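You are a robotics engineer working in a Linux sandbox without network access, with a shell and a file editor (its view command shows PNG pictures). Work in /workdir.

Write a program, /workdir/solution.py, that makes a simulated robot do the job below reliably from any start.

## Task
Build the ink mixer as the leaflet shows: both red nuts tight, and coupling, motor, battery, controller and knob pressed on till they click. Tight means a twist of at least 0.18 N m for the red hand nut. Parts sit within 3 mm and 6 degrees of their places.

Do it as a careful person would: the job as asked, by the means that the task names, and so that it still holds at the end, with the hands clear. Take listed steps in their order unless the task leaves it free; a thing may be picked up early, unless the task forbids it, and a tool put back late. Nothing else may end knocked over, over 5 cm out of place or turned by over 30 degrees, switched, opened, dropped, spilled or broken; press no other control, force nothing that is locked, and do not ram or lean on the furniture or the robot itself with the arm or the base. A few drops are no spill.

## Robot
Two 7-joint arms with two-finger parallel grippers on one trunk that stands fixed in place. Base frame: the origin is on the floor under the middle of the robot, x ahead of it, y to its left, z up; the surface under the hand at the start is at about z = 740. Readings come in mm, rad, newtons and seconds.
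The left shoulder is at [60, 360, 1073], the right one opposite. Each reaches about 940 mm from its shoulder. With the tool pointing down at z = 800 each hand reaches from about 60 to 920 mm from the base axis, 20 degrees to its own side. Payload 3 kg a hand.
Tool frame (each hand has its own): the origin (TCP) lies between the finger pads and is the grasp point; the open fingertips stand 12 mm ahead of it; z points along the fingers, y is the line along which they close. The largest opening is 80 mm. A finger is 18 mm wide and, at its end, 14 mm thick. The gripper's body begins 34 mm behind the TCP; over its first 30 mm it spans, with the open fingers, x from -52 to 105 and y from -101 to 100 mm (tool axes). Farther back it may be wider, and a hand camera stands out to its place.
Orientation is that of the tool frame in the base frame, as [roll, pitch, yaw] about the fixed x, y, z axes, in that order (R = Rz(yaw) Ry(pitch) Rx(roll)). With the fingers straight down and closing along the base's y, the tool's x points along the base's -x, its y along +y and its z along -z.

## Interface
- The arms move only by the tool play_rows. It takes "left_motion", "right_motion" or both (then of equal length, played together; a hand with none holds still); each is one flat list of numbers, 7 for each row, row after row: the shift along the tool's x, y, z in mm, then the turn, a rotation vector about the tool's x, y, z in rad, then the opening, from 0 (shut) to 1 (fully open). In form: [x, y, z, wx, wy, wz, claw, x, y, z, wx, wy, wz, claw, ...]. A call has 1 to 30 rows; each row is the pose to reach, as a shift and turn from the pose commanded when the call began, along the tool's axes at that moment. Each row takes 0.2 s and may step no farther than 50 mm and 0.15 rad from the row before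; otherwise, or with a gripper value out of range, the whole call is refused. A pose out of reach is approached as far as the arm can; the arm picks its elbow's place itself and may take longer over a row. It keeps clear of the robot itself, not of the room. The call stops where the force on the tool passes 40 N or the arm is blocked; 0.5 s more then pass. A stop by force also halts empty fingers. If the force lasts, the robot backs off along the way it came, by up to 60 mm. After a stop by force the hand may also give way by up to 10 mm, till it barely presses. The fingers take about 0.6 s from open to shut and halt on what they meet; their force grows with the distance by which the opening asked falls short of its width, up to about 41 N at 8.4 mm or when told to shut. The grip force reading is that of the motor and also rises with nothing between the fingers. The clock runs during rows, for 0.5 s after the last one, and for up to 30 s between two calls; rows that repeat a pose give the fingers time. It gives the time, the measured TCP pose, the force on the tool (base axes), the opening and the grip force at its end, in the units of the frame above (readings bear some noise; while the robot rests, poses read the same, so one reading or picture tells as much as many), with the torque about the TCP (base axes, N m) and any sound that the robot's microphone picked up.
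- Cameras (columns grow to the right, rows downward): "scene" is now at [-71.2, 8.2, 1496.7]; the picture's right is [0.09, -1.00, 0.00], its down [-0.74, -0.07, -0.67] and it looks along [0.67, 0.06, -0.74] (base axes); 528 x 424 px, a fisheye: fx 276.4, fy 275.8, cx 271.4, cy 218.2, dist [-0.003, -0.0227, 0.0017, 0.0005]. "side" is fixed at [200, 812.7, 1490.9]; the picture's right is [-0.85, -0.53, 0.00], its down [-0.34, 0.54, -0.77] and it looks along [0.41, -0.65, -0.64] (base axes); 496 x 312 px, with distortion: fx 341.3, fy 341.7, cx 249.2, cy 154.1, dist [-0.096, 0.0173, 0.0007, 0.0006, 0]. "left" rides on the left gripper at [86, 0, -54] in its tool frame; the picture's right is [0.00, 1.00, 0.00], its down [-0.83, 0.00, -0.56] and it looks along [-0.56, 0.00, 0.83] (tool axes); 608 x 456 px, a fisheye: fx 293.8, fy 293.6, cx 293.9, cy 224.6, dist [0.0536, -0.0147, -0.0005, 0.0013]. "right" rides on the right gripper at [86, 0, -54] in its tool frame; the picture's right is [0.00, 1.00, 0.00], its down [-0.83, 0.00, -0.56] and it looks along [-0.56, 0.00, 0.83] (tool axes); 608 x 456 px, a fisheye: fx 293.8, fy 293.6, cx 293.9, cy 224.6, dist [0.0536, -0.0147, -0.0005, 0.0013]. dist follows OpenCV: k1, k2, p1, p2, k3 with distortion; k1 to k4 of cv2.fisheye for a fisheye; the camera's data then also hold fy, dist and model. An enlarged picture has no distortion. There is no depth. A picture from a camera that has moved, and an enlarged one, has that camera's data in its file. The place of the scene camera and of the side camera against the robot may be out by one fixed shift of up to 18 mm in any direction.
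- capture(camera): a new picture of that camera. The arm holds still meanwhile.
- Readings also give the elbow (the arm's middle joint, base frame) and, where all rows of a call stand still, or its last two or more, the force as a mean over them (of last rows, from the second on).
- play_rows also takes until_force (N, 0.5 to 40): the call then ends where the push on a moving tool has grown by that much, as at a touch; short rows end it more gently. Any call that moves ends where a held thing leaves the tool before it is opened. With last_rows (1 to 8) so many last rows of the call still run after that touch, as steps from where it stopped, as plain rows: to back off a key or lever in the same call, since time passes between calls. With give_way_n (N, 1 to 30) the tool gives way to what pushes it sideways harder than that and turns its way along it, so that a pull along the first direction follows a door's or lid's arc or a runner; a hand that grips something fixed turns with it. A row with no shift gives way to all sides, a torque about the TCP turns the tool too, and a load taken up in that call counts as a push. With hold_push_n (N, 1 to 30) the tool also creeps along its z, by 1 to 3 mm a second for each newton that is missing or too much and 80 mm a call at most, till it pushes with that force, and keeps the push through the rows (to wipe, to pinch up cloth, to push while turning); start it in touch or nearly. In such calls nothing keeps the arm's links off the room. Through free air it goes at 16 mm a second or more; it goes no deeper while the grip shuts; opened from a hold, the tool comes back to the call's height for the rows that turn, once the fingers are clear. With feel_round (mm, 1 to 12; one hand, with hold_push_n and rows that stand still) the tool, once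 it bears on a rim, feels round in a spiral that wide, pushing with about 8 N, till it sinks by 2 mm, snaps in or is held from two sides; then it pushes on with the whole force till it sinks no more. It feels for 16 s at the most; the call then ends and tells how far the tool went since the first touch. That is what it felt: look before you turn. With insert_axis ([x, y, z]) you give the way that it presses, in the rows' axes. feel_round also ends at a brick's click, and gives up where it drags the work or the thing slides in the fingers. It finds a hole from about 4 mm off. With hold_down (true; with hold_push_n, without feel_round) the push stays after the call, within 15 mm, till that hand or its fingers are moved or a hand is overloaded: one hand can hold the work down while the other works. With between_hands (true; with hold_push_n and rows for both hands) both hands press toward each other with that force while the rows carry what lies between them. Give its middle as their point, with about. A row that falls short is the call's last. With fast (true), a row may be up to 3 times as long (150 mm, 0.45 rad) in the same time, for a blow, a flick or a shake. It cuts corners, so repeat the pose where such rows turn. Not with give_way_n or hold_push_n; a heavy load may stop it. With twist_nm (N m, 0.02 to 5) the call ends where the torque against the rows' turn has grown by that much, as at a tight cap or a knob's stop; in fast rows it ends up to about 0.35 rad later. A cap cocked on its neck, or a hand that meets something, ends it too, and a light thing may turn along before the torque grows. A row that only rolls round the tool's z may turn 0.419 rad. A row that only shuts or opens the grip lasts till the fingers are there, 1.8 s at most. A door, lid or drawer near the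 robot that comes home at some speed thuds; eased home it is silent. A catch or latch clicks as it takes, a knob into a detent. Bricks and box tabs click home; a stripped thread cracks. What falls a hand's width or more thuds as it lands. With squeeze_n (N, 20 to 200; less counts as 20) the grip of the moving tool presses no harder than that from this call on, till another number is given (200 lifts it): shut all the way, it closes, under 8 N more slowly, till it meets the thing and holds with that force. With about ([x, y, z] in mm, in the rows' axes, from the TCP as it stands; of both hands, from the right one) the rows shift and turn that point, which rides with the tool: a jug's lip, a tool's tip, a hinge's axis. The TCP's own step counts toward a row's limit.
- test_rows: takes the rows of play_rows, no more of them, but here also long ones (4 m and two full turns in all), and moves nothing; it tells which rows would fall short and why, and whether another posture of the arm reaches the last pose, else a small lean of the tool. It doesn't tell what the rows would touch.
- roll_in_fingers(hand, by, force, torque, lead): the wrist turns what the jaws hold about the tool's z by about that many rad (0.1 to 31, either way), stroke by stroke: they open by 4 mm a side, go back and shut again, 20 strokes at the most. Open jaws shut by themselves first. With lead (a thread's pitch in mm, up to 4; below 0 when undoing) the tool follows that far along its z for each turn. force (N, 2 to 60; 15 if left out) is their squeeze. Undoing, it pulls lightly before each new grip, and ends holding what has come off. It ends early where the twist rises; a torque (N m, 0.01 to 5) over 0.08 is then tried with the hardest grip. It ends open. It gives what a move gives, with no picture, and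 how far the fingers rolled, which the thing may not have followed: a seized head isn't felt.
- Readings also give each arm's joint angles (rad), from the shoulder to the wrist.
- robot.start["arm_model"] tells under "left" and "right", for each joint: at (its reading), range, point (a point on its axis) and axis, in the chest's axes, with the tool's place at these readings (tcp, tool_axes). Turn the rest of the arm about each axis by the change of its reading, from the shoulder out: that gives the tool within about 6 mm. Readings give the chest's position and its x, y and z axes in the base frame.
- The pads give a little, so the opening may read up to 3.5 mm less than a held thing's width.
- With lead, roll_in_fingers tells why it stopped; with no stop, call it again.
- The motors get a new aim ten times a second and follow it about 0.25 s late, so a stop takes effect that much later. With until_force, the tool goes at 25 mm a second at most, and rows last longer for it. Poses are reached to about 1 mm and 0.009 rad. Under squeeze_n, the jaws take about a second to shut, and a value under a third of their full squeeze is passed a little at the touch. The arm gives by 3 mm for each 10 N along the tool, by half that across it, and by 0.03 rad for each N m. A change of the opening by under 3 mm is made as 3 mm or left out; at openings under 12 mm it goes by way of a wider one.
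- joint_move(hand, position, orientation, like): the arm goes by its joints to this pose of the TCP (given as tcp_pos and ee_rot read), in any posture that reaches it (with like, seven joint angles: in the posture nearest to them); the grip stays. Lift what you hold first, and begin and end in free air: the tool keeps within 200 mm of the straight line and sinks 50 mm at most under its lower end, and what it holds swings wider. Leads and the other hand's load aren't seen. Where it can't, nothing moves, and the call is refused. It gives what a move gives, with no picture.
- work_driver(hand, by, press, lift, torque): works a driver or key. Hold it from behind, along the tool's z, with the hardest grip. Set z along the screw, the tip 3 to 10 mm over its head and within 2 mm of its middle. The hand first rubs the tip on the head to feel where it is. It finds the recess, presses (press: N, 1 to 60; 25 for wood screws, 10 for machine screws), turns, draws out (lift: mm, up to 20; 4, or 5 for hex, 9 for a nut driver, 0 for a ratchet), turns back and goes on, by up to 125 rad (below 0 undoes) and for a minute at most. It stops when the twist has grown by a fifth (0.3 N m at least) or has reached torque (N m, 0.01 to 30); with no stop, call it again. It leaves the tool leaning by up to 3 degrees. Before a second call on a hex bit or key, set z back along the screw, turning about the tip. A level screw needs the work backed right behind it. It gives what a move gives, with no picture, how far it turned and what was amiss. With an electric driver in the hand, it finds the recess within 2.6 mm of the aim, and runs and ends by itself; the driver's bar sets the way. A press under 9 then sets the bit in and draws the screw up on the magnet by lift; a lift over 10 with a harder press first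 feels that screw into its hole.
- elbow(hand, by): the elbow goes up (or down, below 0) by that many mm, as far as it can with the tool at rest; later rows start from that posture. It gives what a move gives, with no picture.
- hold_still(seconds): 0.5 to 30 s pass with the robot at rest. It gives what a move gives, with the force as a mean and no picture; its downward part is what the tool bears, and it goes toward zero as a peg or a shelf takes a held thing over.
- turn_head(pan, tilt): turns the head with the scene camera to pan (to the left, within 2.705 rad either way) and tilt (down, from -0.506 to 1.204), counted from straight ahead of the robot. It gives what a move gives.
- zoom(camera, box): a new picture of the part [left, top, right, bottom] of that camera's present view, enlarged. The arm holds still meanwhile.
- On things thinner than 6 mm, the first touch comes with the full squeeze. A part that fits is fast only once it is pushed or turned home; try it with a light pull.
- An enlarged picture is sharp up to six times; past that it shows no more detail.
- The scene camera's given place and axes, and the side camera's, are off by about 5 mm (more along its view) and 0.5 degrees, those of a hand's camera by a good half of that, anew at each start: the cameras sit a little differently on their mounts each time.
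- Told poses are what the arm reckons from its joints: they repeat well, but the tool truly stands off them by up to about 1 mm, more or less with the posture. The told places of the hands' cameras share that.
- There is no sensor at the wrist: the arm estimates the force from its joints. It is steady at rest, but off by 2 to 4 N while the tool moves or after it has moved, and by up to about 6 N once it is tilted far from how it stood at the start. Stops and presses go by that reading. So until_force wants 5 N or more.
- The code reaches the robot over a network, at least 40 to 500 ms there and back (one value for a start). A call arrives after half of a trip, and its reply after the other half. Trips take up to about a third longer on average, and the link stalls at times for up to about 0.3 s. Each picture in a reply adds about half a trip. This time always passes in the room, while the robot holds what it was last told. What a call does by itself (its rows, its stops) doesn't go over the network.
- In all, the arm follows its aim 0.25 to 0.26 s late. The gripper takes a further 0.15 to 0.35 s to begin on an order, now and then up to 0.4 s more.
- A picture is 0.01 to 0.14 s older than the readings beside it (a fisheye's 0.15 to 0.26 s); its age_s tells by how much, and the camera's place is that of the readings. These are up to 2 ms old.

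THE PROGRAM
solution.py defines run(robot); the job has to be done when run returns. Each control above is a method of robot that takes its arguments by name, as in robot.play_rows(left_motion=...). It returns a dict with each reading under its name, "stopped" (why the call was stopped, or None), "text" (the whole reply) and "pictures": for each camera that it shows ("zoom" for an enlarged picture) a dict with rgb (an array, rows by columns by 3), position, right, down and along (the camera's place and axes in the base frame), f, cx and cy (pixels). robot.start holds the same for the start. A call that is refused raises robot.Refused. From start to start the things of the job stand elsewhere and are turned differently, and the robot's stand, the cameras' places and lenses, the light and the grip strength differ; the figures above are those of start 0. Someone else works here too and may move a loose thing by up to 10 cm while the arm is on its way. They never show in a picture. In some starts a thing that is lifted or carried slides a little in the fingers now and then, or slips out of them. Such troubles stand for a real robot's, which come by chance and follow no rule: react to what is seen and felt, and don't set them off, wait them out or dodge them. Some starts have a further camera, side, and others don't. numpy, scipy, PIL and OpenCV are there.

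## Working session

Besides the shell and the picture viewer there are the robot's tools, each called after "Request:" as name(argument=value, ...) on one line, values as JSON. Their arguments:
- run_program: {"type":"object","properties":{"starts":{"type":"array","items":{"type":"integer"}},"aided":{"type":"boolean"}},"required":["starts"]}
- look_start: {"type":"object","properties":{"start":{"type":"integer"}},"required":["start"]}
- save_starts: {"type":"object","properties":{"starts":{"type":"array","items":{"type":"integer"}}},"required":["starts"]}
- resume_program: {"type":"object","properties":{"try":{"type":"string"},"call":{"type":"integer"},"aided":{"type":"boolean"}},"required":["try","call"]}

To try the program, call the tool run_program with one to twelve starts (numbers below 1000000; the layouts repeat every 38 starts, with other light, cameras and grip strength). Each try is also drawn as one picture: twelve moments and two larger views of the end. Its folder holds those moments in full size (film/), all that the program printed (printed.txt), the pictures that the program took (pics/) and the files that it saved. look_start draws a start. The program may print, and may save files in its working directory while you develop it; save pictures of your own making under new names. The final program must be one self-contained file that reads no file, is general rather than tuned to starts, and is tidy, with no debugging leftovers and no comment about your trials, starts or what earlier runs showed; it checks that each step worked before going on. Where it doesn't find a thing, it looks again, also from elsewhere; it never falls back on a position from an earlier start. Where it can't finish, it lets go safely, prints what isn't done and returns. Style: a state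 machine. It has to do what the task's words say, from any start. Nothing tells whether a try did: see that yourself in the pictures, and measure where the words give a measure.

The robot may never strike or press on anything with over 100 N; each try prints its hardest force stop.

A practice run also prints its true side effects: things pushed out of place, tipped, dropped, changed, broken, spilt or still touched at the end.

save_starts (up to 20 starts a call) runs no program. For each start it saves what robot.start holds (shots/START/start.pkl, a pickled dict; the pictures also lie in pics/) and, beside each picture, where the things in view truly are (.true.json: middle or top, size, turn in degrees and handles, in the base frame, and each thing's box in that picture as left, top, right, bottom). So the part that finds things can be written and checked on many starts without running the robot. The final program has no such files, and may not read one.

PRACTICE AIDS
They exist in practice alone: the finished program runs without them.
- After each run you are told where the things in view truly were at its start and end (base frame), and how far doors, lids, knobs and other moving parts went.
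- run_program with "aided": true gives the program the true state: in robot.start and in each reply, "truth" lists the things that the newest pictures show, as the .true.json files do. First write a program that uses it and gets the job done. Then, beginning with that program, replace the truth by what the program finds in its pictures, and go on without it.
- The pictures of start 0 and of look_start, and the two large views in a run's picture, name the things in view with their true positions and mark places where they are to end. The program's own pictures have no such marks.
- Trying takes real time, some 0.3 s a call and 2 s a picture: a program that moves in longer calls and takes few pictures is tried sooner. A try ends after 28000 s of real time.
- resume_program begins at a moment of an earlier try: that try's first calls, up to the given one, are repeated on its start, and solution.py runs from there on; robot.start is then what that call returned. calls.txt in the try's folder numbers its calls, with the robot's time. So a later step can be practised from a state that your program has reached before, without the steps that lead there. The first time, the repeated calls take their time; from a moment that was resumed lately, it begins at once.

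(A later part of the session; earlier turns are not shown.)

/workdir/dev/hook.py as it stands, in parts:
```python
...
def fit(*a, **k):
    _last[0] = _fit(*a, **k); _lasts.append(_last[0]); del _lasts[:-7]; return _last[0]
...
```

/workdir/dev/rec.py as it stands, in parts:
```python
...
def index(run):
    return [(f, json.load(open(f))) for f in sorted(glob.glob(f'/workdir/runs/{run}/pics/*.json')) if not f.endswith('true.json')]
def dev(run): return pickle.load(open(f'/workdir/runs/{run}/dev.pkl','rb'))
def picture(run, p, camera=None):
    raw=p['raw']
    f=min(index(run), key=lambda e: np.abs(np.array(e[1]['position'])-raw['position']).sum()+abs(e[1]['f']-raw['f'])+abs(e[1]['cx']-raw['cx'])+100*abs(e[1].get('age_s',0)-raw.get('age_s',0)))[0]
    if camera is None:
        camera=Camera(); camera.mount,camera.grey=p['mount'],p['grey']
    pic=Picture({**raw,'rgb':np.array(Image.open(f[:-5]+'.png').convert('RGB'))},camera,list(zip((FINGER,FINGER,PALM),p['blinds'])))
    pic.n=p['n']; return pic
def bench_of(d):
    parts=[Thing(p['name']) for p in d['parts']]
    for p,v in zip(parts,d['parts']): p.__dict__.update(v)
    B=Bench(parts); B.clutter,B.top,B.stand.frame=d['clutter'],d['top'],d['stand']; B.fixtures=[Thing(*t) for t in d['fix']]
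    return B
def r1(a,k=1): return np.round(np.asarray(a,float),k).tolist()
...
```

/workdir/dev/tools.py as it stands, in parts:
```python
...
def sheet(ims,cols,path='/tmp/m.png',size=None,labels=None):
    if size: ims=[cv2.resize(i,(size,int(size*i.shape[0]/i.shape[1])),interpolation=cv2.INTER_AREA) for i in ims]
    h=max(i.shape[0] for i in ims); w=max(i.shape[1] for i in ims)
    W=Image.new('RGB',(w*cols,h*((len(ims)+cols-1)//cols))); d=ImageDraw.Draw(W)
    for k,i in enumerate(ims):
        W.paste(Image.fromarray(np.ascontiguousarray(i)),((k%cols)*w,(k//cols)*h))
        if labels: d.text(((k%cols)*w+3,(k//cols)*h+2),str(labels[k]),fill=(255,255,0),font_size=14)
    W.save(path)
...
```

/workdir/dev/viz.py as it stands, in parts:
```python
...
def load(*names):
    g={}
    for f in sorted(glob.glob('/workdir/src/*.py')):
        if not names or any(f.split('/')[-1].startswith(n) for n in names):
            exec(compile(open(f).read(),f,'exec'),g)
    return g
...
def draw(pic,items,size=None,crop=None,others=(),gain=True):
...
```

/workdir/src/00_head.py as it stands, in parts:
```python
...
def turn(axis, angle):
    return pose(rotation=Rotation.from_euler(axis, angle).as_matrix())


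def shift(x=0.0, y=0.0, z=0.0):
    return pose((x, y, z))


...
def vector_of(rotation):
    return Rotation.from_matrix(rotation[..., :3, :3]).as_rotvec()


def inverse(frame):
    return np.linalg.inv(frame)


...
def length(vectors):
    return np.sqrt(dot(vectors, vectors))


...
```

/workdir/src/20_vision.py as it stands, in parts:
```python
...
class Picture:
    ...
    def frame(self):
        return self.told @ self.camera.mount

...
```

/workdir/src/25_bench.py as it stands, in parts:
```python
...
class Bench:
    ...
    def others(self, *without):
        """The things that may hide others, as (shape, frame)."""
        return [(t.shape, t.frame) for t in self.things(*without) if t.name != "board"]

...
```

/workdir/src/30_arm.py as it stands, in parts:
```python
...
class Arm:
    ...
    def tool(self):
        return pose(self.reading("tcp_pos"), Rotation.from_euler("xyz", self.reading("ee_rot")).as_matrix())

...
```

```bash
cd /workdir/dev && cat > h3.py <<'E'
from rec import *
ims=[]
for a in sys.argv[1:]:
    run,n=a.split(':')
    r=[r for r in dev(run)['recs'] if r['n']==int(n) and r['what']=='measure_hold'][0]
    B=bench_of(r['after']); p=B.parts[r['part']]; pic=picture(run,r['pics'][0]); tool,hold=r['tool'],r['hold']
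    fits=[]
    for z in range(-4,31,4):
      for x in range(-12,13,4):
        for angle in np.arange(-.4,.41,.1):
            g=tool@shift(x,0,z)@turn('y',angle)@hold
            fits.append(fit(p.shape,g,[pic],(4,2,1,.7),(6,.3,6,.006,.15,.006),axes=tool[:3,:3]))
    fits.sort(key=lambda s:-s.evidence)
    print(a,p.name,'hold',r1(hold[:3,3]))
    last=[]
    for s in fits:
        c=inverse(tool)@s.frame@inverse(hold); v=np.r_[c[0,3],c[2,3],100*vector_of(c)[1]]
        if all(length(v-l)>2 for l in last):
            last.append(v); print('   sh%.2f ev%.0f'%(s.share,s.evidence),'x z at tcp',r1(v[:2]),'angle %.0f'%(10*v[2]),'hits',sum(length((f.frame-s.frame)[:3,3])<1.5 for f in fits))
        if len(last)>3: break
    ims+=[cv2.resize(draw(pic,[(p.shape,fits[0].frame)]),(420,380))]
sheet(ims,3)
E
OMP_NUM_THREADS=1 python3 h3.py 031_start138:190 026_start122:210 024_start55:462 026_start122:241 026_start130:412 023_start52:656 023_start52:743 024_start60:237 026_start132:76
```

```text
031_start138:190 spacer hold [0.4, 0.0, 77.8]
   sh0.49 ev14 x z at tcp [2.7, 18.3] angle -279 hits 7
   sh0.46 ev11 x z at tcp [-9.2, 25.7] angle -132 hits 2
   sh0.46 ev10 x z at tcp [-13.7, 28.8] angle -153 hits 7
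   sh0.46 ev9 x z at tcp [-6.9, 24.2] angle -107 hits 5
026_start122:210 spacer hold [0.3, 0.0, 78.3]
   sh0.82 ev67 x z at tcp [-2.2, 20.8] angle -170 hits 22
   sh0.74 ev53 x z at tcp [-1.9, 20.6] angle -204 hits 2
   sh0.64 ev41 x z at tcp [-3.0, 27.4] angle -208 hits 12
   sh0.62 ev36 x z at tcp [-2.3, 15.2] angle -126 hits 10
024_start55:462 controller hold [-8.7, -0.0, 21.7]
   sh0.40 ev1 x z at tcp [-4.3, 15.7] angle -43 hits 8
   sh0.40 ev0 x z at tcp [-8.8, 15.6] angle 186 hits 11
   sh0.40 ev-0 x z at tcp [-0.6, 13.4] angle -39 hits 7
   sh0.40 ev-0 x z at tcp [-5.9, 13.3] angle 219 hits 9
026_start122:241 bridge hold [-32.5, 0.0, -12.4]
   sh0.47 ev13 x z at tcp [-12.6, -0.7] angle 63 hits 8
   sh0.48 ev13 x z at tcp [-10.2, -3.1] angle -18 hits 1
   sh0.47 ev12 x z at tcp [-12.0, -5.1] angle -31 hits 1
   sh0.46 ev11 x z at tcp [-7.1, -1.9] angle -30 hits 2
026_start130:412 battery hold [8.9, 0.0, 11.9]
   sh0.98 ev107 x z at tcp [-9.1, 19.6] angle 95 hits 44
   sh0.73 ev78 x z at tcp [-10.5, 16.9] angle -165 hits 6
   sh0.70 ev71 x z at tcp [-0.5, 12.5] angle 152 hits 8
   sh0.73 ev71 x z at tcp [-9.7, 20.4] angle 222 hits 44
023_start52:656 battery hold [-7.8, 0.0, 30.8]
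   sh0.57 ev56 x z at tcp [-3.0, -7.2] angle -598 hits 2
   sh0.57 ev53 x z at tcp [-10.2, 5.5] angle -413 hits 1
   sh0.57 ev53 x z at tcp [-9.1, 4.9] angle -389 hits 2
   sh0.55 ev50 x z at tcp [-17.0, 8.4] angle -395 hits 1
023_start52:743 controller hold [-10.0, -0.0, 23.8]
   sh0.42 ev3 x z at tcp [-2.2, -1.5] angle 248 hits 9
   sh0.42 ev3 x z at tcp [0.2, -2.8] angle 254 hits 17
   sh0.42 ev2 x z at tcp [-12.1, 3.5] angle 256 hits 9
   sh0.41 ev2 x z at tcp [-4.4, -0.2] angle 239 hits 4
024_start60:237 bridge hold [-30.2, 10.0, 13.9]
   sh0.71 ev340 x z at tcp [-0.6, 0.4] angle 112 hits 13
   sh0.48 ev90 x z at tcp [-2.9, 2.2] angle 85 hits 3
   sh0.45 ev59 x z at tcp [-5.7, -1.2] angle 164 hits 5
   sh0.44 ev44 x z at tcp [-0.6, -1.3] angle 61 hits 8
026_start132:76 motor hold [46.6, -0.0, 34.1]
   sh0.83 ev180 x z at tcp [-0.6, 0.8] angle 5 hits 21
   sh0.71 ev119 x z at tcp [-7.0, -2.4] angle 34 hits 11
   sh0.69 ev115 x z at tcp [-6.0, -3.2] angle -1 hits 11
   sh0.69 ev112 x z at tcp [-4.6, -3.2] angle -25 hits 4
```

View /tmp/m.png

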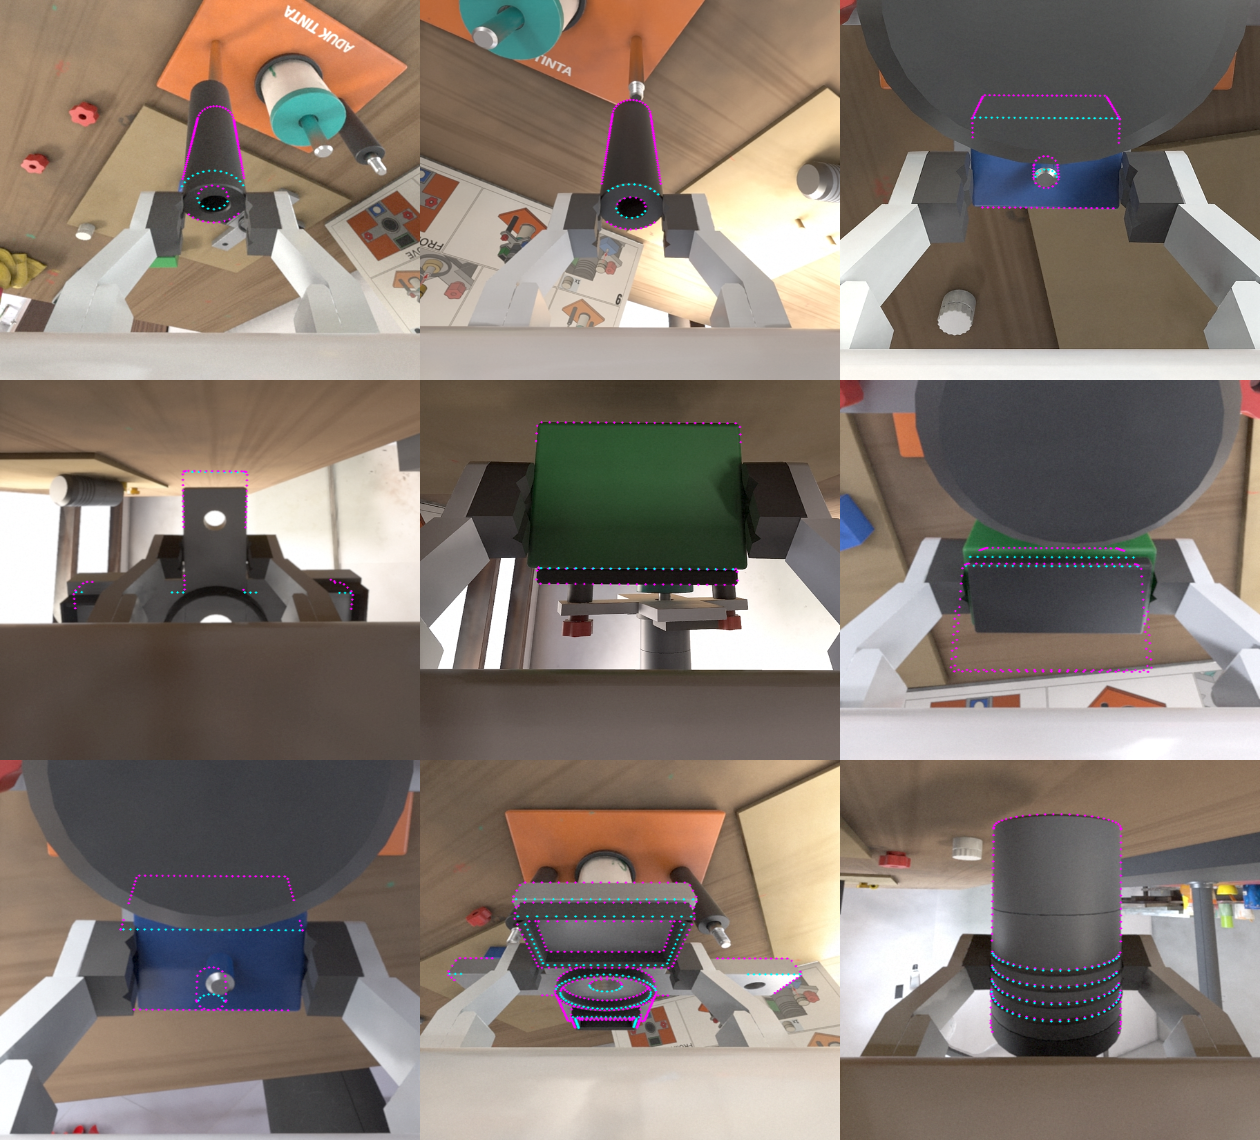

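```bash
cd /workdir/dev && cat > h4.py <<'E'
from rec import *
import time
from multiprocessing import Pool
def new(shape,tool,hold,pic,others):
    def refit(change,freedom): return fit(shape,change@hold,[pic],(4,2,1,.7),freedom,others,tool[:3,:3])
    still=refit(tool,(1.5,.15,1.5,.004,.03,.004))
    moved=max((refit(shift(z=-slide)@tool@turn('y',a)@turn('x',b),(6,.3,6,.006,.15,.006) if not b else (6,2,6,.05,.15,.006)) for slide in range(0,27,3) for a in (0,-.1,.1,-.2,.2) for b in ((0,-.08,.08) if slide>11 else (0,))),key=lambda s:s.evidence)
    return still,moved
def one(a):
    run,i=a; r=dev(run)['recs'][i]; B=bench_of(r['after']); p=B.parts[r['part']]; pic=picture(run,r['pics'][0]); tool,hold=r['tool'],r['hold']
    t=time.time(); o,d=new(p.shape,tool,hold,pic,B.others(p)); t=time.time()-t
    def f(s):
        c=inverse(tool)@s.frame@inverse(hold); return 'sh%.2f ev%.0f/%.0f d%s r%s'%(s.share,s.evidence,s.extent,r1(c[:3,3]),r1(1000*vector_of(c)[:2],0))
    return dict(run=run,n=r['n'],name=p.name,still=(o.share,o.evidence,o.extent,o.frame),moved=(d.share,d.evidence,d.extent,d.frame),text='%s:%d %s t%.1f tilt%.0f | %s | %s'%(run,r['n'],p.name,t,np.degrees(np.arccos(-tool[2,2])),f(o),f(d)))
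jobs=[]
for run in sorted(glob.glob('/workdir/runs/02[3-8]*')+glob.glob('/workdir/runs/031*')):
    run=run.split('/')[-1]
    try: R=dev(run)['recs']
    except Exception: continue
    jobs+=[(run,i) for i,r in enumerate(R) if r['what']=='measure_hold']
with Pool(2) as P: out=P.map(one,jobs,8)
pickle.dump(out,open('/tmp/h4.pkl','wb'))
E
time OMP_NUM_THREADS=1 OPENBLAS_NUM_THREADS=1 timeout 570 python3 h4.py; grep -h "since the first touch" ../runs/02[3-8]*/log.txt ../runs/031*/log.txt | sed 's/.*first touch: \[\([^]]*\)\].*/\1/' | awk -F, '{printf "%.0f\n", sqrt($1*$1+$2*$2)}' | sort -n | uniq -c
```

```text
     24 0
     43 1
     12 2
      6 3
      1 4
      1 5
      1 7
real	4m39.814s
user	9m8.891s
sys	0m3.767s
```

```bash
cd /workdir/dev && cat > h5.py <<'E'
from rec import *
O=pickle.load(open('/tmp/h4.pkl','rb'))
from collections import defaultdict
S=defaultdict(list)
for o in O: S[o['name']].append(max(o['still'][0],o['moved'][0]))
for k,v in S.items(): print(k,r1(np.percentile(v,[0,5,25,50,100]),2))
for o in sorted(O,key=lambda o:-(o['moved'][1]-o['still'][1])/(3+.02*o['moved'][2])):
    g=(o['moved'][1]-o['still'][1])/(3+.02*o['moved'][2])
    if g>.7 or max(o['still'][0],o['moved'][0])<.55: print('%.1f'%g,o['text'])
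E
python3 h5.py; grep -H "since the first touch" ../runs/02[3-8]*/log.txt ../runs/031*/log.txt | sed 's/\(.*\)log.txt: *\(#[0-9]*\).*first touch: \[\([^]]*\)\].*/\3, \1 \2/' | awk -F, 'sqrt($1*$1+$2*$2)>2.8'
```

```text
motor [0.64, 0.66, 0.69, 0.74, 0.9]
nut [0.4, 0.54, 0.77, 0.78, 0.95]
beaker [0.8, 0.83, 0.85, 0.88, 0.98]
paddle [0.64, 0.64, 0.69, 0.72, 0.85]
lid [0.83, 0.84, 0.86, 0.89, 0.92]
spacer [0.74, 0.78, 0.82, 0.86, 0.95]
bridge [0.44, 0.65, 0.69, 0.74, 0.85]
bush [0.78, 0.79, 0.82, 0.84, 0.91]
coupling [0.65, 0.85, 0.89, 0.9, 0.94]
battery [0.7, 0.72, 0.81, 0.89, 0.98]
controller [0.58, 0.83, 0.86, 0.88, 0.92]
knob [0.59, 0.71, 0.8, 0.86, 0.93]
19.3 026_start130:412 battery t0.8 tilt28 | sh0.21 ev-23/117 d[-0.1, 0.0, -1.0] r[-0.0, -1.0] | sh0.98 ev107/185 d[-9.2, 0.1, 19.6] r[-5.0, 88.0]
17.1 031_start138:190 spacer t0.7 tilt0 | sh0.21 ev-31/168 d[-0.3, -0.1, -0.6] r[-0.0, -5.0] | sh0.85 ev80/176 d[-0.3, -0.3, 20.0] r[49.0, 9.0]
14.7 028_start123:498 battery t1.1 tilt15 | sh0.23 ev-34/201 d[-0.2, -0.0, -1.4] r[-1.0, -5.0] | sh0.79 ev39/100 d[-3.6, 1.6, 13.3] r[9.0, 136.0]
13.3 024_start55:462 controller t1.0 tilt21 | sh0.10 ev-24/82 d[0.0, 0.0, 0.1] r[-0.0, 2.0] | sh0.91 ev33/63 d[-6.0, -0.2, 16.8] r[-21.0, -45.0]
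13.1 026_start122:210 spacer t0.8 tilt0 | sh0.38 ev-4/168 d[-0.0, -0.1, -0.2] r[-3.0, -28.0] | sh0.89 ev77/159 d[-2.8, -0.4, 21.2] r[13.0, -167.0]
12.6 024_start60:237 bridge t1.9 tilt0 | sh0.42 ev19/1028 d[-2.2, 0.1, 0.2] r[0.0, 28.0] | sh0.70 ev332/1097 d[-0.6, 0.2, 0.4] r[-0.0, 112.0]
11.0 026_start132:76 motor t1.1 tilt48 | sh0.53 ev53/417 d[-0.7, 0.0, 0.6] r[-1.0, 1.0] | sh0.82 ev178/421 d[-0.6, 1.2, 0.7] r[1.0, 5.0]
10.4 023_start52:638 battery t0.8 tilt53 | sh0.63 ev68/301 d[0.0, 0.0, -2.0] r[-1.0, 50.0] | sh0.94 ev162/301 d[0.1, 2.4, -1.9] r[-9.0, 61.0]
8.1 031_start143:317 spacer t0.7 tilt0 | sh0.50 ev16/166 d[0.8, -0.0, -0.2] r[-0.0, -13.0] | sh0.80 ev68/171 d[-3.1, -0.4, 18.2] r[-2.0, 29.0]
6.9 023_start64:46 nut t0.7 tilt41 | sh0.60 ev21/107 d[0.4, 0.1, 2.6] r[-0.0, 26.0] | sh0.95 ev56/103 d[-3.2, 0.7, 5.5] r[51.0, 7.0]
6.9 026_start130:183 spacer t0.8 tilt0 | sh0.62 ev38/167 d[-1.1, 0.1, 0.6] r[3.0, 0.0] | sh0.88 ev82/169 d[-0.1, 0.3, 0.1] r[-8.0, -2.0]
6.2 026_start122:241 bridge t1.0 tilt50 | sh0.24 ev-35/220 d[0.0, 0.2, 0.2] r[-0.0, 11.0] | sh0.44 ev9/202 d[-3.1, 0.7, 1.6] r[8.0, 13.0]
5.1 028_start133:44 motor t1.2 tilt48 | sh0.63 ev111/483 d[-1.1, 0.2, 0.8] r[-4.0, -2.0] | sh0.75 ev179/504 d[-0.6, 0.9, 0.3] r[-1.0, -13.0]
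4.8 024_start51:187 spacer t0.8 tilt0 | sh0.64 ev41/169 d[-1.7, -0.0, 0.2] r[2.0, 10.0] | sh0.82 ev71/170 d[-0.3, 0.5, -0.4] r[-6.0, -1.0]
4.4 026_start132:48 motor t1.1 tilt35 | sh0.62 ev95/434 d[-0.1, 0.2, 0.2] r[-1.0, 56.0] | sh0.73 ev147/445 d[-1.3, 1.3, 0.3] r[3.0, 32.0]
4.1 026_start122:511 battery t0.8 tilt52 | sh0.83 ev130/301 d[0.4, 0.3, -0.7] r[3.0, 17.0] | sh0.95 ev167/301 d[0.4, 1.1, -0.7] r[3.0, 15.0]
2.9 026_start122:563 controller t0.8 tilt0 | sh0.76 ev57/157 d[-0.9, 0.4, 0.6] r[1.0, -30.0] | sh0.87 ev74/157 d[-0.1, 0.7, -0.2] r[0.0, -7.0]
2.7 026_start119:188 spacer t0.8 tilt0 | sh0.74 ev58/172 d[-0.5, 0.3, 0.5] r[-2.0, -2.0] | sh0.84 ev76/173 d[-0.2, 0.4, 0.4] r[-4.0, -5.0]
2.7 025_start83:378 battery t0.8 tilt51 | sh0.86 ev159/349 d[-0.7, 0.1, 0.5] r[0.0, 19.0] | sh0.93 ev186/351 d[0.3, 0.4, -0.1] r[2.0, 28.0]
2.6 023_start52:238 bridge t1.8 tilt0 | sh0.62 ev212/983 d[-1.5, 0.5, 0.4] r[-1.0, -10.0] | sh0.68 ev272/978 d[-0.6, 1.2, -0.6] r[-2.0, 1.0]
2.6 023_start40:414 motor t1.1 tilt48 | sh0.72 ev137/431 d[0.8, 0.2, -0.5] r[-3.0, -25.0] | sh0.79 ev167/425 d[0.4, 0.3, 1.0] r[-4.0, 10.0]
2.4 023_start52:593 motor t1.1 tilt48 | sh0.73 ev144/431 d[0.6, 0.4, -0.1] r[-2.0, -20.0] | sh0.80 ev172/430 d[0.3, 0.7, 1.0] r[1.0, -0.0]
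2.3 026_start122:43 nut t0.8 tilt0 | sh0.71 ev35/112 d[-0.7, -0.2, 0.9] r[-0.0, 4.0] | sh0.82 ev47/114 d[-2.7, -0.3, 2.4] r[1.0, -29.0]
2.3 028_start123:683 battery t1.1 tilt15 | sh0.67 ev54/201 d[0.9, -0.1, -0.2] r[-1.0, 2.0] | sh0.75 ev70/199 d[0.2, -0.4, 0.0] r[-3.0, 5.0]
2.3 028_start133:195 spacer t0.8 tilt0 | sh0.74 ev57/167 d[-0.8, 0.2, 0.1] r[-3.0, 6.0] | sh0.82 ev71/171 d[0.2, 0.4, -0.3] r[-2.0, -4.0]
2.2 023_start64:195 spacer t0.6 tilt51 | sh0.72 ev45/140 d[-0.4, -0.0, -0.0] r[-0.0, 11.0] | sh0.77 ev59/159 d[-3.2, -1.0, 8.7] r[1.0, -38.0]
2.2 023_start52:656 battery t1.1 tilt14 | sh0.60 ev39/197 d[-1.1, 0.1, 0.6] r[-1.0, -5.0] | sh0.70 ev53/177 d[-5.6, -0.0, 3.3] r[-1.0, -190.0]
2.2 026_start122:529 battery t1.1 tilt16 | sh0.72 ev71/224 d[1.7, 0.2, -0.7] r[5.0, -12.0] | sh0.81 ev87/212 d[-0.0, 0.8, 0.2] r[8.0, -33.0]
2.1 028_start123:745 battery t1.1 tilt15 | sh0.63 ev48/207 d[1.1, -0.1, -0.3] r[-2.0, 6.0] | sh0.72 ev63/197 d[0.1, -0.6, 0.2] r[-4.0, -6.0]
2.1 026_start130:483 controller t1.1 tilt30 | sh0.83 ev68/158 d[0.5, -0.0, 0.1] r[-1.0, -9.0] | sh0.90 ev82/165 d[-0.1, -0.1, 1.5] r[-2.0, 70.0]
2.0 024_start55:405 motor t1.5 tilt0 | sh0.63 ev115/491 d[0.8, 0.2, 0.2] r[0.0, -14.0] | sh0.68 ev141/499 d[0.1, 0.2, 1.2] r[0.0, -10.0]
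2.0 026_start125:388 battery t0.8 tilt33 | sh0.93 ev126/239 d[-0.5, -0.2, -0.1] r[-4.0, -1.0] | sh0.93 ev143/268 d[-0.6, -0.2, -0.1] r[-5.0, 5.0]
2.0 028_start133:325 nut t0.9 tilt0 | sh0.68 ev32/114 d[-0.9, 0.1, 0.3] r[-0.0, 10.0] | sh0.78 ev43/113 d[-3.4, 0.1, 2.0] r[0.0, -32.0]
2.0 031_start141:42 nut t0.7 tilt0 | sh0.67 ev30/112 d[-1.1, 0.2, 0.6] r[-0.0, 3.0] | sh0.76 ev40/112 d[-1.8, 0.5, 1.3] r[-1.0, -17.0]
1.9 031_start137:272 nut t0.9 tilt0 | sh0.70 ev34/111 d[-0.3, 0.0, 0.2] r[0.0, 9.0] | sh0.80 ev44/110 d[-3.3, 0.2, 2.3] r[0.0, -32.0]
1.9 026_start132:245 spacer t0.8 tilt8 | sh0.75 ev60/171 d[-1.1, -0.1, 1.1] r[-1.0, 11.0] | sh0.82 ev72/171 d[-6.3, 0.1, 5.0] r[-1.0, 65.0]
1.8 028_start123:475 battery t0.8 tilt33 | sh0.95 ev134/243 d[0.7, 0.0, 0.2] r[-1.0, -7.0] | sh0.95 ev149/270 d[0.6, 0.0, 0.2] r[-2.0, -2.0]
1.8 023_start39:336 nut t0.9 tilt0 | sh0.66 ev28/110 d[-0.8, -0.0, 0.3] r[-0.0, 12.0] | sh0.74 ev38/112 d[-3.5, 0.1, 2.0] r[0.0, -15.0]
1.7 026_start119:354 motor t1.3 tilt48 | sh0.77 ev161/439 d[1.2, -0.2, -0.5] r[2.0, -30.0] | sh0.82 ev181/434 d[0.9, -0.3, 0.8] r[1.0, -1.0]
1.7 024_start75:391 battery t0.9 tilt51 | sh0.91 ev164/324 d[0.2, 0.1, 0.2] r[-3.0, 1.0] | sh0.91 ev181/356 d[0.3, 0.1, 0.7] r[-4.0, 36.0]
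1.6 028_start135:310 nut t0.9 tilt0 | sh0.69 ev32/111 d[-1.0, 0.0, 1.0] r[-0.0, -3.0] | sh0.76 ev40/112 d[-2.7, 0.0, 2.1] r[-1.0, -26.0]
1.6 028_start133:218 spacer t0.8 tilt0 | sh0.75 ev59/168 d[-1.1, 0.2, 0.3] r[-1.0, 8.0] | sh0.81 ev69/168 d[0.3, 0.4, -0.3] r[-3.0, -6.0]
1.5 026_start122:340 nut t0.9 tilt0 | sh0.73 ev37/111 d[-0.5, 0.1, 0.0] r[0.0, 9.0] | sh0.80 ev45/111 d[-3.3, 0.1, 2.0] r[1.0, -37.0]
1.5 023_start52:713 battery t1.2 tilt16 | sh0.81 ev116/279 d[-0.3, 0.4, -0.1] r[1.0, 18.0] | sh0.86 ev129/279 d[-0.2, 0.6, 0.1] r[-3.0, -6.0]
1.5 028_start123:46 nut t0.9 tilt0 | sh0.74 ev37/111 d[-0.6, 0.2, 0.8] r[1.0, -1.0] | sh0.81 ev45/111 d[-2.2, 0.3, 1.9] r[1.0, -27.0]
1.5 028_start123:408 battery t0.9 tilt50 | sh0.93 ev171/324 d[0.9, -0.1, -0.8] r[3.0, 5.0] | sh0.92 ev185/354 d[1.0, -0.1, -0.6] r[3.0, 22.0]
1.5 026_start125:344 motor t1.1 tilt54 | sh0.72 ev171/528 d[0.3, 0.5, 1.4] r[-2.0, -6.0] | sh0.76 ev191/529 d[0.4, 0.5, 1.4] r[-5.0, -10.0]
1.5 026_start132:342 nut t1.0 tilt1 | sh0.71 ev36/117 d[-0.0, -0.0, 0.3] r[0.0, 12.0] | sh0.76 ev44/122 d[-2.0, -0.0, 2.2] r[1.0, -42.0]
1.4 031_start144:308 nut t0.7 tilt0 | sh0.68 ev32/115 d[-0.9, 0.0, 0.6] r[0.0, 8.0] | sh0.74 ev40/117 d[-2.7, -0.0, 2.3] r[1.0, -35.0]
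1.4 028_start117:561 knob t1.0 tilt8 | sh0.58 ev8/46 d[0.2, -0.0, -0.1] r[0.0, 10.0] | sh0.70 ev14/46 d[-0.1, -0.1, -0.5] r[0.0, 79.0]
1.4 028_start123:282 nut t1.0 tilt0 | sh0.75 ev40/113 d[-0.7, -0.1, 0.0] r[-0.0, 13.0] | sh0.82 ev47/112 d[-2.7, -0.1, 1.5] r[1.0, -21.0]
1.4 023_start40:456 motor t1.1 tilt48 | sh0.76 ev154/430 d[-0.1, 0.3, 1.2] r[-1.0, 18.0] | sh0.80 ev170/428 d[0.5, 0.2, 1.0] r[-5.0, -17.0]
1.4 024_start42:294 nut t0.9 tilt0 | sh0.74 ev40/117 d[-0.9, 0.1, 0.6] r[0.0, -6.0] | sh0.81 ev47/117 d[-2.1, 0.4, 1.6] r[0.0, -27.0]
1.3 028_start123:308 nut t1.0 tilt0 | sh0.73 ev36/112 d[-0.3, -0.1, 0.4] r[-0.0, 8.0] | sh0.79 ev43/112 d[-2.5, -0.1, 1.8] r[1.0, -20.0]
1.3 025_start91:463 nut t0.9 tilt0 | sh0.68 ev32/113 d[-0.6, -0.0, 0.6] r[0.0, 2.0] | sh0.74 ev39/113 d[-2.7, -0.1, 1.9] r[1.0, -20.0]
1.3 023_start52:743 controller t1.1 tilt22 | sh0.55 ev12/81 d[0.5, 0.0, 0.9] r[-1.0, -1.0] | sh0.58 ev19/109 d[0.1, 0.2, -2.8] r[-2.0, 254.0]
1.3 024_start60:550 motor t1.5 tilt0 | sh0.66 ev121/474 d[-0.3, 0.3, 0.1] r[-3.0, 8.0] | sh0.69 ev137/475 d[-0.4, 0.4, 0.2] r[-4.0, 10.0]
1.3 026_start126:314 motor t1.1 tilt66 | sh0.84 ev117/268 d[0.3, -0.0, 0.4] r[0.0, 9.0] | sh0.73 ev131/393 d[0.2, -0.0, -2.0] r[-0.0, -53.0]
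1.2 026_start119:305 nut t0.9 tilt0 | sh0.78 ev42/111 d[-0.8, -0.0, 0.0] r[-0.0, 8.0] | sh0.84 ev49/112 d[-2.8, -0.0, 1.3] r[1.0, -28.0]
1.2 028_start133:295 nut t0.9 tilt0 | sh0.72 ev36/114 d[-0.2, -0.1, -0.1] r[-1.0, 2.0] | sh0.78 ev43/113 d[-2.4, 0.1, 1.3] r[-0.0, -42.0]
1.2 025_start83:280 nut t0.9 tilt0 | sh0.74 ev38/112 d[-0.5, 0.0, -0.1] r[-0.0, 17.0] | sh0.79 ev44/114 d[-2.6, 0.1, 1.4] r[-0.0, -3.0]
1.2 024_start42:193 spacer t0.8 tilt0 | sh0.77 ev61/167 d[-0.5, 0.2, 0.1] r[0.0, 4.0] | sh0.81 ev69/168 d[-0.1, 0.4, -0.1] r[-0.0, 1.0]
1.2 024_start63:182 spacer t0.8 tilt8 | sh0.84 ev75/171 d[-1.4, 0.0, 0.5] r[2.0, 8.0] | sh0.88 ev82/172 d[-2.6, 0.3, 1.2] r[6.0, 21.0]
1.2 031_start143:287 lid t0.8 tilt30 | sh0.86 ev96/210 d[-0.5, -0.4, 0.5] r[-0.0, -1.0] | sh0.90 ev104/209 d[-0.5, -0.7, 0.6] r[-5.0, -4.0]
1.2 028_start124:419 battery t0.9 tilt53 | sh0.94 ev161/300 d[0.0, -0.2, -0.6] r[1.0, -13.0] | sh0.93 ev172/324 d[0.0, -0.4, -0.6] r[6.0, -16.0]
1.2 023_start39:75 nut t0.8 tilt0 | sh0.77 ev42/112 d[0.2, 0.0, 0.2] r[-1.0, -7.0] | sh0.83 ev48/111 d[-1.8, 0.1, 1.5] r[-1.0, -39.0]
1.1 023_start39:419 battery t0.8 tilt52 | sh0.93 ev159/301 d[-0.7, 0.1, 0.3] r[-0.0, 0.0] | sh0.96 ev169/301 d[-0.2, -0.2, -0.1] r[-1.0, -7.0]
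1.1 031_start143:211 beaker t0.9 tilt8 | sh0.83 ev84/194 d[0.1, -0.5, 0.0] r[4.0, 12.0] | sh0.87 ev92/196 d[0.1, -0.6, 0.0] r[4.0, 13.0]
1.1 031_start142:228 spacer t0.8 tilt8 | sh0.81 ev69/167 d[0.2, 0.0, -0.1] r[-5.0, -2.0] | sh0.86 ev76/167 d[0.3, -0.1, -0.2] r[-8.0, -2.0]
1.1 024_start51:417 battery t0.8 tilt52 | sh0.94 ev162/300 d[-0.0, -0.1, -0.1] r[-2.0, -16.0] | sh0.93 ev173/324 d[-0.0, -0.2, -0.2] r[0.0, -23.0]
1.1 031_start143:256 paddle t0.9 tilt0 | sh0.66 ev78/304 d[0.2, -0.3, -0.3] r[-0.0, -5.0] | sh0.69 ev88/303 d[0.0, -0.4, -0.3] r[-1.0, -3.0]
1.1 028_start135:360 motor t1.1 tilt48 | sh0.78 ev171/452 d[-0.5, 0.2, 1.6] r[1.0, 7.0] | sh0.80 ev184/465 d[-0.7, 0.2, 2.1] r[0.0, 18.0]
1.1 028_start135:279 nut t0.9 tilt0 | sh0.70 ev33/110 d[-0.2, 0.0, 0.5] r[0.0, -16.0] | sh0.75 ev39/111 d[-1.6, 0.2, 1.5] r[-1.0, -50.0]
1.1 026_start125:409 battery t1.1 tilt15 | sh0.79 ev82/211 d[-0.5, -0.1, -0.2] r[1.0, 4.0] | sh0.83 ev90/212 d[-1.3, -0.2, 0.2] r[0.0, -17.0]
1.1 024_start63:316 nut t0.9 tilt0 | sh0.43 ev4/108 d[-0.7, 0.0, 0.0] r[-0.0, -25.0] | sh0.49 ev9/106 d[-0.1, 0.1, 0.2] r[0.0, -102.0]
1.1 024_start63:348 nut t0.9 tilt0 | sh0.73 ev37/112 d[-0.5, 0.0, 0.2] r[-0.0, 7.0] | sh0.77 ev42/114 d[-2.7, 0.1, 1.7] r[0.0, -38.0]
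1.0 031_start137:128 paddle t0.9 tilt0 | sh0.61 ev62/295 d[0.2, -0.3, 0.1] r[-1.0, -3.0] | sh0.64 ev71/296 d[0.0, -0.4, -0.1] r[-2.0, 1.0]
1.0 025_start91:573 battery t1.1 tilt15 | sh0.81 ev76/186 d[0.3, 0.1, -0.3] r[-0.0, -8.0] | sh0.85 ev83/185 d[0.3, 0.1, -0.2] r[-2.0, -27.0]
1.0 026_start126:265 nut t0.9 tilt0 | sh0.72 ev37/114 d[-0.8, -0.1, 0.5] r[0.0, -2.0] | sh0.77 ev42/113 d[-1.5, -0.3, 1.0] r[-0.0, -7.0]
1.0 026_start125:295 nut t0.9 tilt0 | sh0.74 ev38/112 d[-1.5, 0.0, -0.4] r[0.0, 16.0] | sh0.79 ev43/112 d[-3.7, 0.1, 1.1] r[-0.0, -22.0]
1.0 026_start125:251 nut t0.9 tilt0 | sh0.74 ev38/112 d[-0.3, -0.1, 0.6] r[0.0, 4.0] | sh0.78 ev43/112 d[-2.2, -0.2, 1.7] r[0.0, -23.0]
1.0 025_start91:436 nut t0.9 tilt0 | sh0.75 ev40/112 d[-0.7, -0.0, 0.2] r[-0.0, 9.0] | sh0.80 ev45/113 d[-2.6, 0.0, 1.4] r[1.0, -27.0]
1.0 031_start138:105 paddle t0.8 tilt49 | sh0.77 ev88/236 d[1.1, 0.2, -1.2] r[2.0, -18.0] | sh0.80 ev95/236 d[1.3, 0.3, -1.5] r[2.0, -26.0]
0.9 031_start144:276 nut t0.7 tilt0 | sh0.75 ev39/111 d[-1.6, -0.1, 0.5] r[0.0, -3.0] | sh0.79 ev44/112 d[-2.1, -0.3, 0.9] r[-0.0, -10.0]
0.9 031_start137:397 battery t1.1 tilt15 | sh0.83 ev98/227 d[-0.2, 0.4, 0.2] r[3.0, 10.0] | sh0.86 ev105/227 d[0.1, 0.5, 0.3] r[3.0, -29.0]
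0.9 026_start122:450 motor t1.1 tilt48 | sh0.77 ev174/474 d[0.8, 0.1, 0.6] r[2.0, 4.0] | sh0.79 ev185/477 d[0.9, 0.1, 0.7] r[2.0, 0.0]
0.8 028_start123:383 motor t1.6 tilt0 | sh0.68 ev133/478 d[0.3, 0.1, 0.8] r[-5.0, -13.0] | sh0.70 ev144/486 d[0.2, 0.1, 0.9] r[-7.0, -13.0]
0.8 028_start117:452 motor t1.6 tilt0 | sh0.64 ev122/503 d[0.5, 0.0, -0.1] r[1.0, -20.0] | sh0.66 ev133/504 d[0.4, 0.0, 0.0] r[2.0, -22.0]
0.8 028_start133:171 lid t0.9 tilt22 | sh0.85 ev94/211 d[-0.7, 0.1, 0.1] r[4.0, 12.0] | sh0.87 ev100/213 d[-0.3, 0.4, -0.2] r[6.0, 14.0]
0.8 028_start123:807 battery t1.1 tilt15 | sh0.68 ev59/213 d[0.9, -0.1, -0.4] r[-1.0, 2.0] | sh0.71 ev65/213 d[0.0, -0.4, 0.0] r[-2.0, -8.0]
0.8 026_start130:307 nut t1.0 tilt0 | sh0.79 ev44/112 d[-0.3, 0.0, 0.5] r[0.0, 1.0] | sh0.82 ev48/113 d[-2.2, 0.0, 1.8] r[0.0, -37.0]
0.8 031_start137:476 knob t1.0 tilt8 | sh0.84 ev27/61 d[0.8, -0.1, -0.3] r[-0.0, 5.0] | sh0.90 ev30/61 d[1.3, -0.2, -0.8] r[0.0, 24.0]
0.8 024_start42:123 paddle t1.0 tilt0 | sh0.73 ev94/287 d[1.0, 0.2, -0.1] r[0.0, -9.0] | sh0.75 ev101/286 d[1.5, 0.2, -0.8] r[1.0, -11.0]
0.8 025_start91:607 controller t1.0 tilt22 | sh0.84 ev36/82 d[-0.0, -0.1, 0.1] r[0.0, 8.0] | sh0.88 ev40/83 d[-0.6, -0.2, 0.5] r[0.0, 3.0]
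0.8 028_start124:338 coupling t1.0 tilt0 | sh0.85 ev38/85 d[-0.6, 0.1, 0.4] r[-1.0, 14.0] | sh0.88 ev42/87 d[-0.6, 0.3, 0.3] r[0.0, 30.0]
0.8 023_start52:192 spacer t0.8 tilt0 | sh0.88 ev79/166 d[-0.8, 0.2, 0.4] r[2.0, 10.0] | sh0.90 ev84/167 d[-1.3, 0.4, 0.7] r[4.0, 15.0]
0.8 031_start142:342 nut t0.9 tilt0 | sh0.77 ev41/110 d[-1.4, -0.0, 0.4] r[0.0, -13.0] | sh0.80 ev45/112 d[-2.7, 0.1, 1.3] r[1.0, -36.0]
0.8 031_start138:75 beaker t0.9 tilt0 | sh0.85 ev84/186 d[-0.1, 0.4, 0.3] r[0.0, 7.0] | sh0.89 ev89/184 d[-0.1, 0.5, 0.3] r[1.0, 7.0]
0.8 023_start39:360 coupling t1.0 tilt0 | sh0.61 ev17/83 d[0.8, 0.1, -0.6] r[0.0, -1.0] | sh0.65 ev21/84 d[-0.6, 0.2, 1.1] r[0.0, -23.0]
0.8 028_start124:283 nut t0.9 tilt0 | sh0.73 ev37/112 d[-0.7, 0.1, -0.1] r[0.0, 16.0] | sh0.77 ev41/111 d[-2.8, -0.0, 1.2] r[-0.0, -23.0]
0.7 024_start60:264 bush t0.9 tilt0 | sh0.81 ev45/109 d[-0.0, 0.2, 0.1] r[0.0, 11.0] | sh0.84 ev48/110 d[-0.2, 0.4, 0.3] r[-1.0, 5.0]
0.7 026_start119:166 spacer t0.8 tilt0 | sh0.82 ev72/171 d[-0.5, 0.2, 0.2] r[-3.0, 5.0] | sh0.86 ev77/169 d[-0.9, 0.3, 0.4] r[-3.0, 10.0]
0.7 028_start117:326 bush t1.0 tilt0 | sh0.77 ev40/109 d[-0.3, -0.1, 2.4] r[-1.0, 21.0] | sh0.80 ev44/110 d[-0.8, -0.3, 2.8] r[-1.0, 17.0]
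0.7 031_start144:131 paddle t0.9 tilt0 | sh0.71 ev95/310 d[0.6, -0.1, 0.6] r[1.0, -4.0] | sh0.72 ev101/313 d[0.8, -0.3, 1.2] r[1.0, -10.0]
0.7 024_start42:267 nut t0.9 tilt0 | sh0.79 ev44/111 d[-1.1, 0.0, 0.2] r[-0.0, -8.0] | sh0.82 ev47/111 d[-2.4, 0.1, 1.0] r[-1.0, -27.0]
0.7 024_start51:290 nut t0.8 tilt0 | sh0.73 ev37/111 d[-1.0, 0.0, 0.7] r[-0.0, -4.0] | sh0.77 ev41/111 d[-2.6, 0.2, 1.6] r[-1.0, -17.0]
0.7 024_start75:265 nut t0.9 tilt0 | sh0.81 ev46/113 d[-0.8, -0.1, 0.5] r[-0.0, 3.0] | sh0.84 ev50/114 d[-1.8, -0.2, 1.2] r[-0.0, -8.0]
0.7 023_start64:362 nut t0.9 tilt1 | sh0.79 ev44/111 d[-0.1, -0.0, 0.6] r[-0.0, -8.0] | sh0.82 ev47/112 d[-1.7, -0.0, 1.6] r[-0.0, -31.0]
0.6 023_start52:498 nut t0.9 tilt0 | sh0.38 ev-2/105 d[0.7, 0.0, 1.4] r[-0.0, -6.0] | sh0.41 ev2/131 d[6.5, 0.0, -5.3] r[0.0, -247.0]
0.6 023_start52:285 nut t0.9 tilt0 | sh0.46 ev6/112 d[0.4, 0.0, -0.8] r[0.0, -13.0] | sh0.48 ev10/114 d[2.3, 0.1, -2.4] r[-1.0, 46.0]
0.5 023_start52:470 nut t0.9 tilt0 | sh0.37 ev-3/112 d[-0.1, 0.0, -0.6] r[0.0, 2.0] | sh0.40 ev-0/112 d[-1.0, 0.0, 0.5] r[-0.0, 51.0]
-2.4, 1.7, -1.8, ../runs/023_start52/ #659
-3.2, 1.4, -5.2, ../runs/025_start91/ #490
-3.7, -0.6, -77.9, ../runs/026_start122/ #215
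1.8, -3.0, -0.1, ../runs/026_start125/ #178
-4.0, 5.6, -7.9, ../runs/031_start138/ #193
-4.1, 3.3, -51.4, ../runs/031_start138/ #195
```

```bash
cd /workdir/dev && python3 - <<'E'
s=open('h4.py').read()
a=s.index("    still=refit"); b=s.index("    return still,moved")
s=s[:a]+'''    still=moved=refit(tool,(1.5,.5,1.5,.008,.04,.004))
    if still.share<.72:
        moved=max((refit(shift(z=-slide)@tool@turn('y',a)@turn('x',b),(1.5,1.5,1.5,.03,.1,.004)) for slide,a,b in product(range(0,25,3),(0,-.1,.1,-.2,.2),(0,-.06,.06))),key=lambda s:s.evidence)
'''+s[b:]
open('h4.py','w').write(s)
E
time OMP_NUM_THREADS=1 OPENBLAS_NUM_THREADS=1 timeout 570 python3 h4.py; python3 h5.py
```

```text
motor [0.65, 0.67, 0.69, 0.75, 0.9]
nut [0.43, 0.72, 0.75, 0.77, 0.94]
beaker [0.8, 0.83, 0.85, 0.88, 0.97]
paddle [0.64, 0.65, 0.69, 0.72, 0.85]
lid [0.83, 0.84, 0.86, 0.89, 0.92]
spacer [0.72, 0.77, 0.83, 0.86, 0.94]
bridge [0.53, 0.65, 0.69, 0.74, 0.84]
bush [0.78, 0.8, 0.82, 0.84, 0.9]
coupling [0.66, 0.86, 0.88, 0.89, 0.94]
battery [0.52, 0.73, 0.8, 0.88, 0.97]
controller [0.78, 0.82, 0.86, 0.87, 0.92]
knob [0.72, 0.74, 0.81, 0.84, 0.91]
16.6 028_start123:498 battery t1.5 tilt15 | sh0.23 ev-34/200 d[-0.3, 0.0, -1.4] r[-2.0, -4.0] | sh0.90 ev47/93 d[-1.0, 0.8, 13.5] r[18.0, -326.0]
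14.6 031_start138:190 spacer t1.1 tilt0 | sh0.31 ev-16/167 d[-0.3, -0.6, -0.5] r[5.0, -12.0] | sh0.85 ev79/176 d[-0.6, -0.3, 20.2] r[48.0, 11.0]
13.3 024_start55:462 controller t1.3 tilt21 | sh0.10 ev-25/82 d[-0.1, 0.0, 0.2] r[0.0, 7.0] | sh0.91 ev32/62 d[-4.7, -0.2, 15.9] r[-15.0, -40.0]
13.0 026_start122:210 spacer t1.0 tilt0 | sh0.38 ev-3/167 d[0.5, -0.1, -0.4] r[-6.0, -31.0] | sh0.89 ev77/159 d[-2.4, -0.3, 21.0] r[13.0, -169.0]
11.9 024_start60:237 bridge t2.5 tilt0 | sh0.44 ev38/1062 d[-1.5, 0.3, -0.1] r[18.0, 49.0] | sh0.70 ev334/1097 d[-0.6, 0.2, 0.4] r[-0.0, 112.0]
7.7 031_start143:317 spacer t1.1 tilt0 | sh0.50 ev17/166 d[0.9, 0.0, -0.3] r[-0.0, -15.0] | sh0.79 ev66/170 d[-2.6, -0.4, 17.7] r[-2.0, 25.0]
6.6 023_start64:46 nut t1.0 tilt41 | sh0.61 ev22/106 d[-0.0, 0.2, 2.8] r[-2.0, 34.0] | sh0.94 ev55/101 d[-3.0, 0.7, 5.4] r[49.0, 8.0]
5.7 026_start130:412 battery t1.1 tilt28 | sh0.27 ev-15/113 d[-1.2, -0.0, -1.9] r[-0.0, 7.0] | sh0.52 ev37/301 d[1.4, -2.6, 4.3] r[-13.0, -218.0]
5.0 023_start52:743 controller t1.4 tilt22 | sh0.57 ev14/81 d[0.4, 0.2, 0.9] r[-3.0, 4.0] | sh0.78 ev39/103 d[0.3, 1.9, 1.1] r[-10.0, -7.0]
4.2 023_start52:470 nut t1.2 tilt0 | sh0.54 ev16/118 d[-0.7, 1.0, 0.3] r[0.0, 22.0] | sh0.74 ev39/115 d[-1.7, 1.8, 0.8] r[8.0, -11.0]
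4.1 023_start52:285 nut t1.3 tilt0 | sh0.58 ev21/117 d[-1.0, 1.0, -0.7] r[0.0, 24.0] | sh0.78 ev43/114 d[-2.7, 2.1, 0.5] r[29.0, -22.0]
3.0 023_start52:771 knob t1.3 tilt8 | sh0.61 ev13/59 d[-0.4, 0.4, -0.1] r[-0.0, 22.0] | sh0.81 ev25/61 d[0.2, 1.7, -0.4] r[3.0, 29.0]
2.9 023_start52:656 battery t1.5 tilt14 | sh0.72 ev61/192 d[1.9, 1.1, -0.8] r[-1.0, 5.0] | sh0.80 ev81/203 d[-0.7, 2.0, 0.4] r[2.0, -9.0]
2.0 028_start133:325 nut t1.3 tilt0 | sh0.69 ev33/114 d[-1.0, 0.2, 0.4] r[-1.0, 5.0] | sh0.78 ev44/114 d[-2.9, 0.2, 1.6] r[1.0, -36.0]
2.0 031_start137:272 nut t1.2 tilt0 | sh0.70 ev34/111 d[-0.3, 0.1, 0.2] r[-0.0, 13.0] | sh0.80 ev44/111 d[-2.8, 0.3, 1.9] r[5.0, -31.0]
1.9 023_start39:336 nut t1.2 tilt0 | sh0.66 ev28/111 d[-0.7, -0.0, 0.3] r[-0.0, 13.0] | sh0.75 ev39/110 d[-2.9, 0.1, 1.6] r[2.0, -11.0]
1.8 024_start55:405 motor t1.9 tilt0 | sh0.64 ev117/490 d[0.4, 0.3, 0.7] r[3.0, -9.0] | sh0.68 ev141/499 d[0.1, 0.3, 1.2] r[2.0, -10.0]
1.8 026_start132:342 nut t1.2 tilt1 | sh0.71 ev36/118 d[-0.1, -0.1, 0.4] r[1.0, 5.0] | sh0.78 ev46/121 d[-1.4, -0.0, 1.8] r[4.0, -37.0]
1.7 028_start135:310 nut t1.3 tilt0 | sh0.70 ev33/110 d[-0.8, 0.2, 0.8] r[-2.0, 2.0] | sh0.77 ev42/113 d[-2.8, 0.2, 2.1] r[-15.0, -33.0]
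1.7 026_start125:295 nut t1.2 tilt0 | sh0.72 ev35/111 d[-1.2, 0.1, -0.6] r[-1.0, 20.0] | sh0.79 ev44/112 d[-2.9, 0.2, 0.5] r[-14.0, -14.0]
1.6 028_start117:452 motor t2.0 tilt0 | sh0.63 ev115/500 d[0.5, 0.0, -0.2] r[2.0, -20.0] | sh0.67 ev136/503 d[0.3, 0.0, 0.2] r[3.0, -20.0]
1.6 028_start117:561 knob t1.3 tilt8 | sh0.60 ev9/46 d[0.0, -0.2, -0.1] r[0.0, 18.0] | sh0.74 ev15/45 d[-0.1, 0.3, -0.5] r[55.0, 88.0]
1.5 025_start91:463 nut t1.3 tilt0 | sh0.68 ev32/113 d[-0.6, -0.1, 0.6] r[1.0, 2.0] | sh0.75 ev40/113 d[-2.3, -0.1, 1.6] r[4.0, -19.0]
1.5 026_start122:241 bridge t1.4 tilt50 | sh0.48 ev18/217 d[-1.7, 1.0, 2.0] r[10.0, -31.0] | sh0.53 ev29/220 d[-1.4, 1.2, 1.8] r[15.0, -11.0]
1.4 024_start60:550 motor t1.9 tilt0 | sh0.65 ev121/478 d[-0.3, 0.5, 0.2] r[-4.0, 7.0] | sh0.69 ev138/485 d[-0.1, 0.4, 1.1] r[-6.0, -10.0]
1.4 031_start144:308 nut t1.2 tilt0 | sh0.69 ev33/115 d[-0.9, 0.1, 0.8] r[1.0, -2.0] | sh0.75 ev40/116 d[-2.2, 0.1, 1.9] r[3.0, -34.0]
1.1 028_start133:295 nut t1.3 tilt0 | sh0.72 ev36/114 d[-0.1, -0.1, -0.1] r[-2.0, 2.0] | sh0.77 ev43/114 d[-2.2, 0.1, 1.2] r[-3.0, -41.0]
1.1 023_start39:360 coupling t1.2 tilt0 | sh0.62 ev18/83 d[0.5, 0.3, -0.3] r[0.0, 5.0] | sh0.66 ev23/89 d[-0.2, 0.9, 0.4] r[78.0, 15.0]
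0.9 023_start39:255 bridge t2.5 tilt0 | sh0.69 ev312/1088 d[-0.0, 0.3, -0.0] r[1.0, 45.0] | sh0.70 ev335/1122 d[-0.1, 0.3, -0.0] r[1.0, 46.0]
0.8 031_start142:448 motor t2.0 tilt0 | sh0.67 ev129/473 d[-0.6, 0.2, -0.5] r[3.0, 7.0] | sh0.69 ev140/475 d[-0.5, 0.1, -0.7] r[2.0, 6.0]
0.8 023_start52:498 nut t1.2 tilt0 | sh0.39 ev-1/106 d[0.9, 0.1, 1.3] r[-1.0, -6.0] | sh0.43 ev3/108 d[0.8, 0.5, 0.2] r[-68.0, 83.0]
0.7 031_start141:305 nut t1.2 tilt0 | sh0.70 ev34/113 d[-1.8, -0.1, 0.1] r[1.0, -27.0] | sh0.74 ev38/113 d[-1.1, 0.2, -0.5] r[-31.0, -58.0]
0.3 024_start63:316 nut t1.1 tilt0 | sh0.48 ev8/108 d[-0.3, 0.2, -0.1] r[1.0, -54.0] | sh0.49 ev10/107 d[-0.3, -0.4, 0.5] r[-49.0, -113.0]
real	1m25.427s
user	2m44.798s
sys	0m3.139s
```

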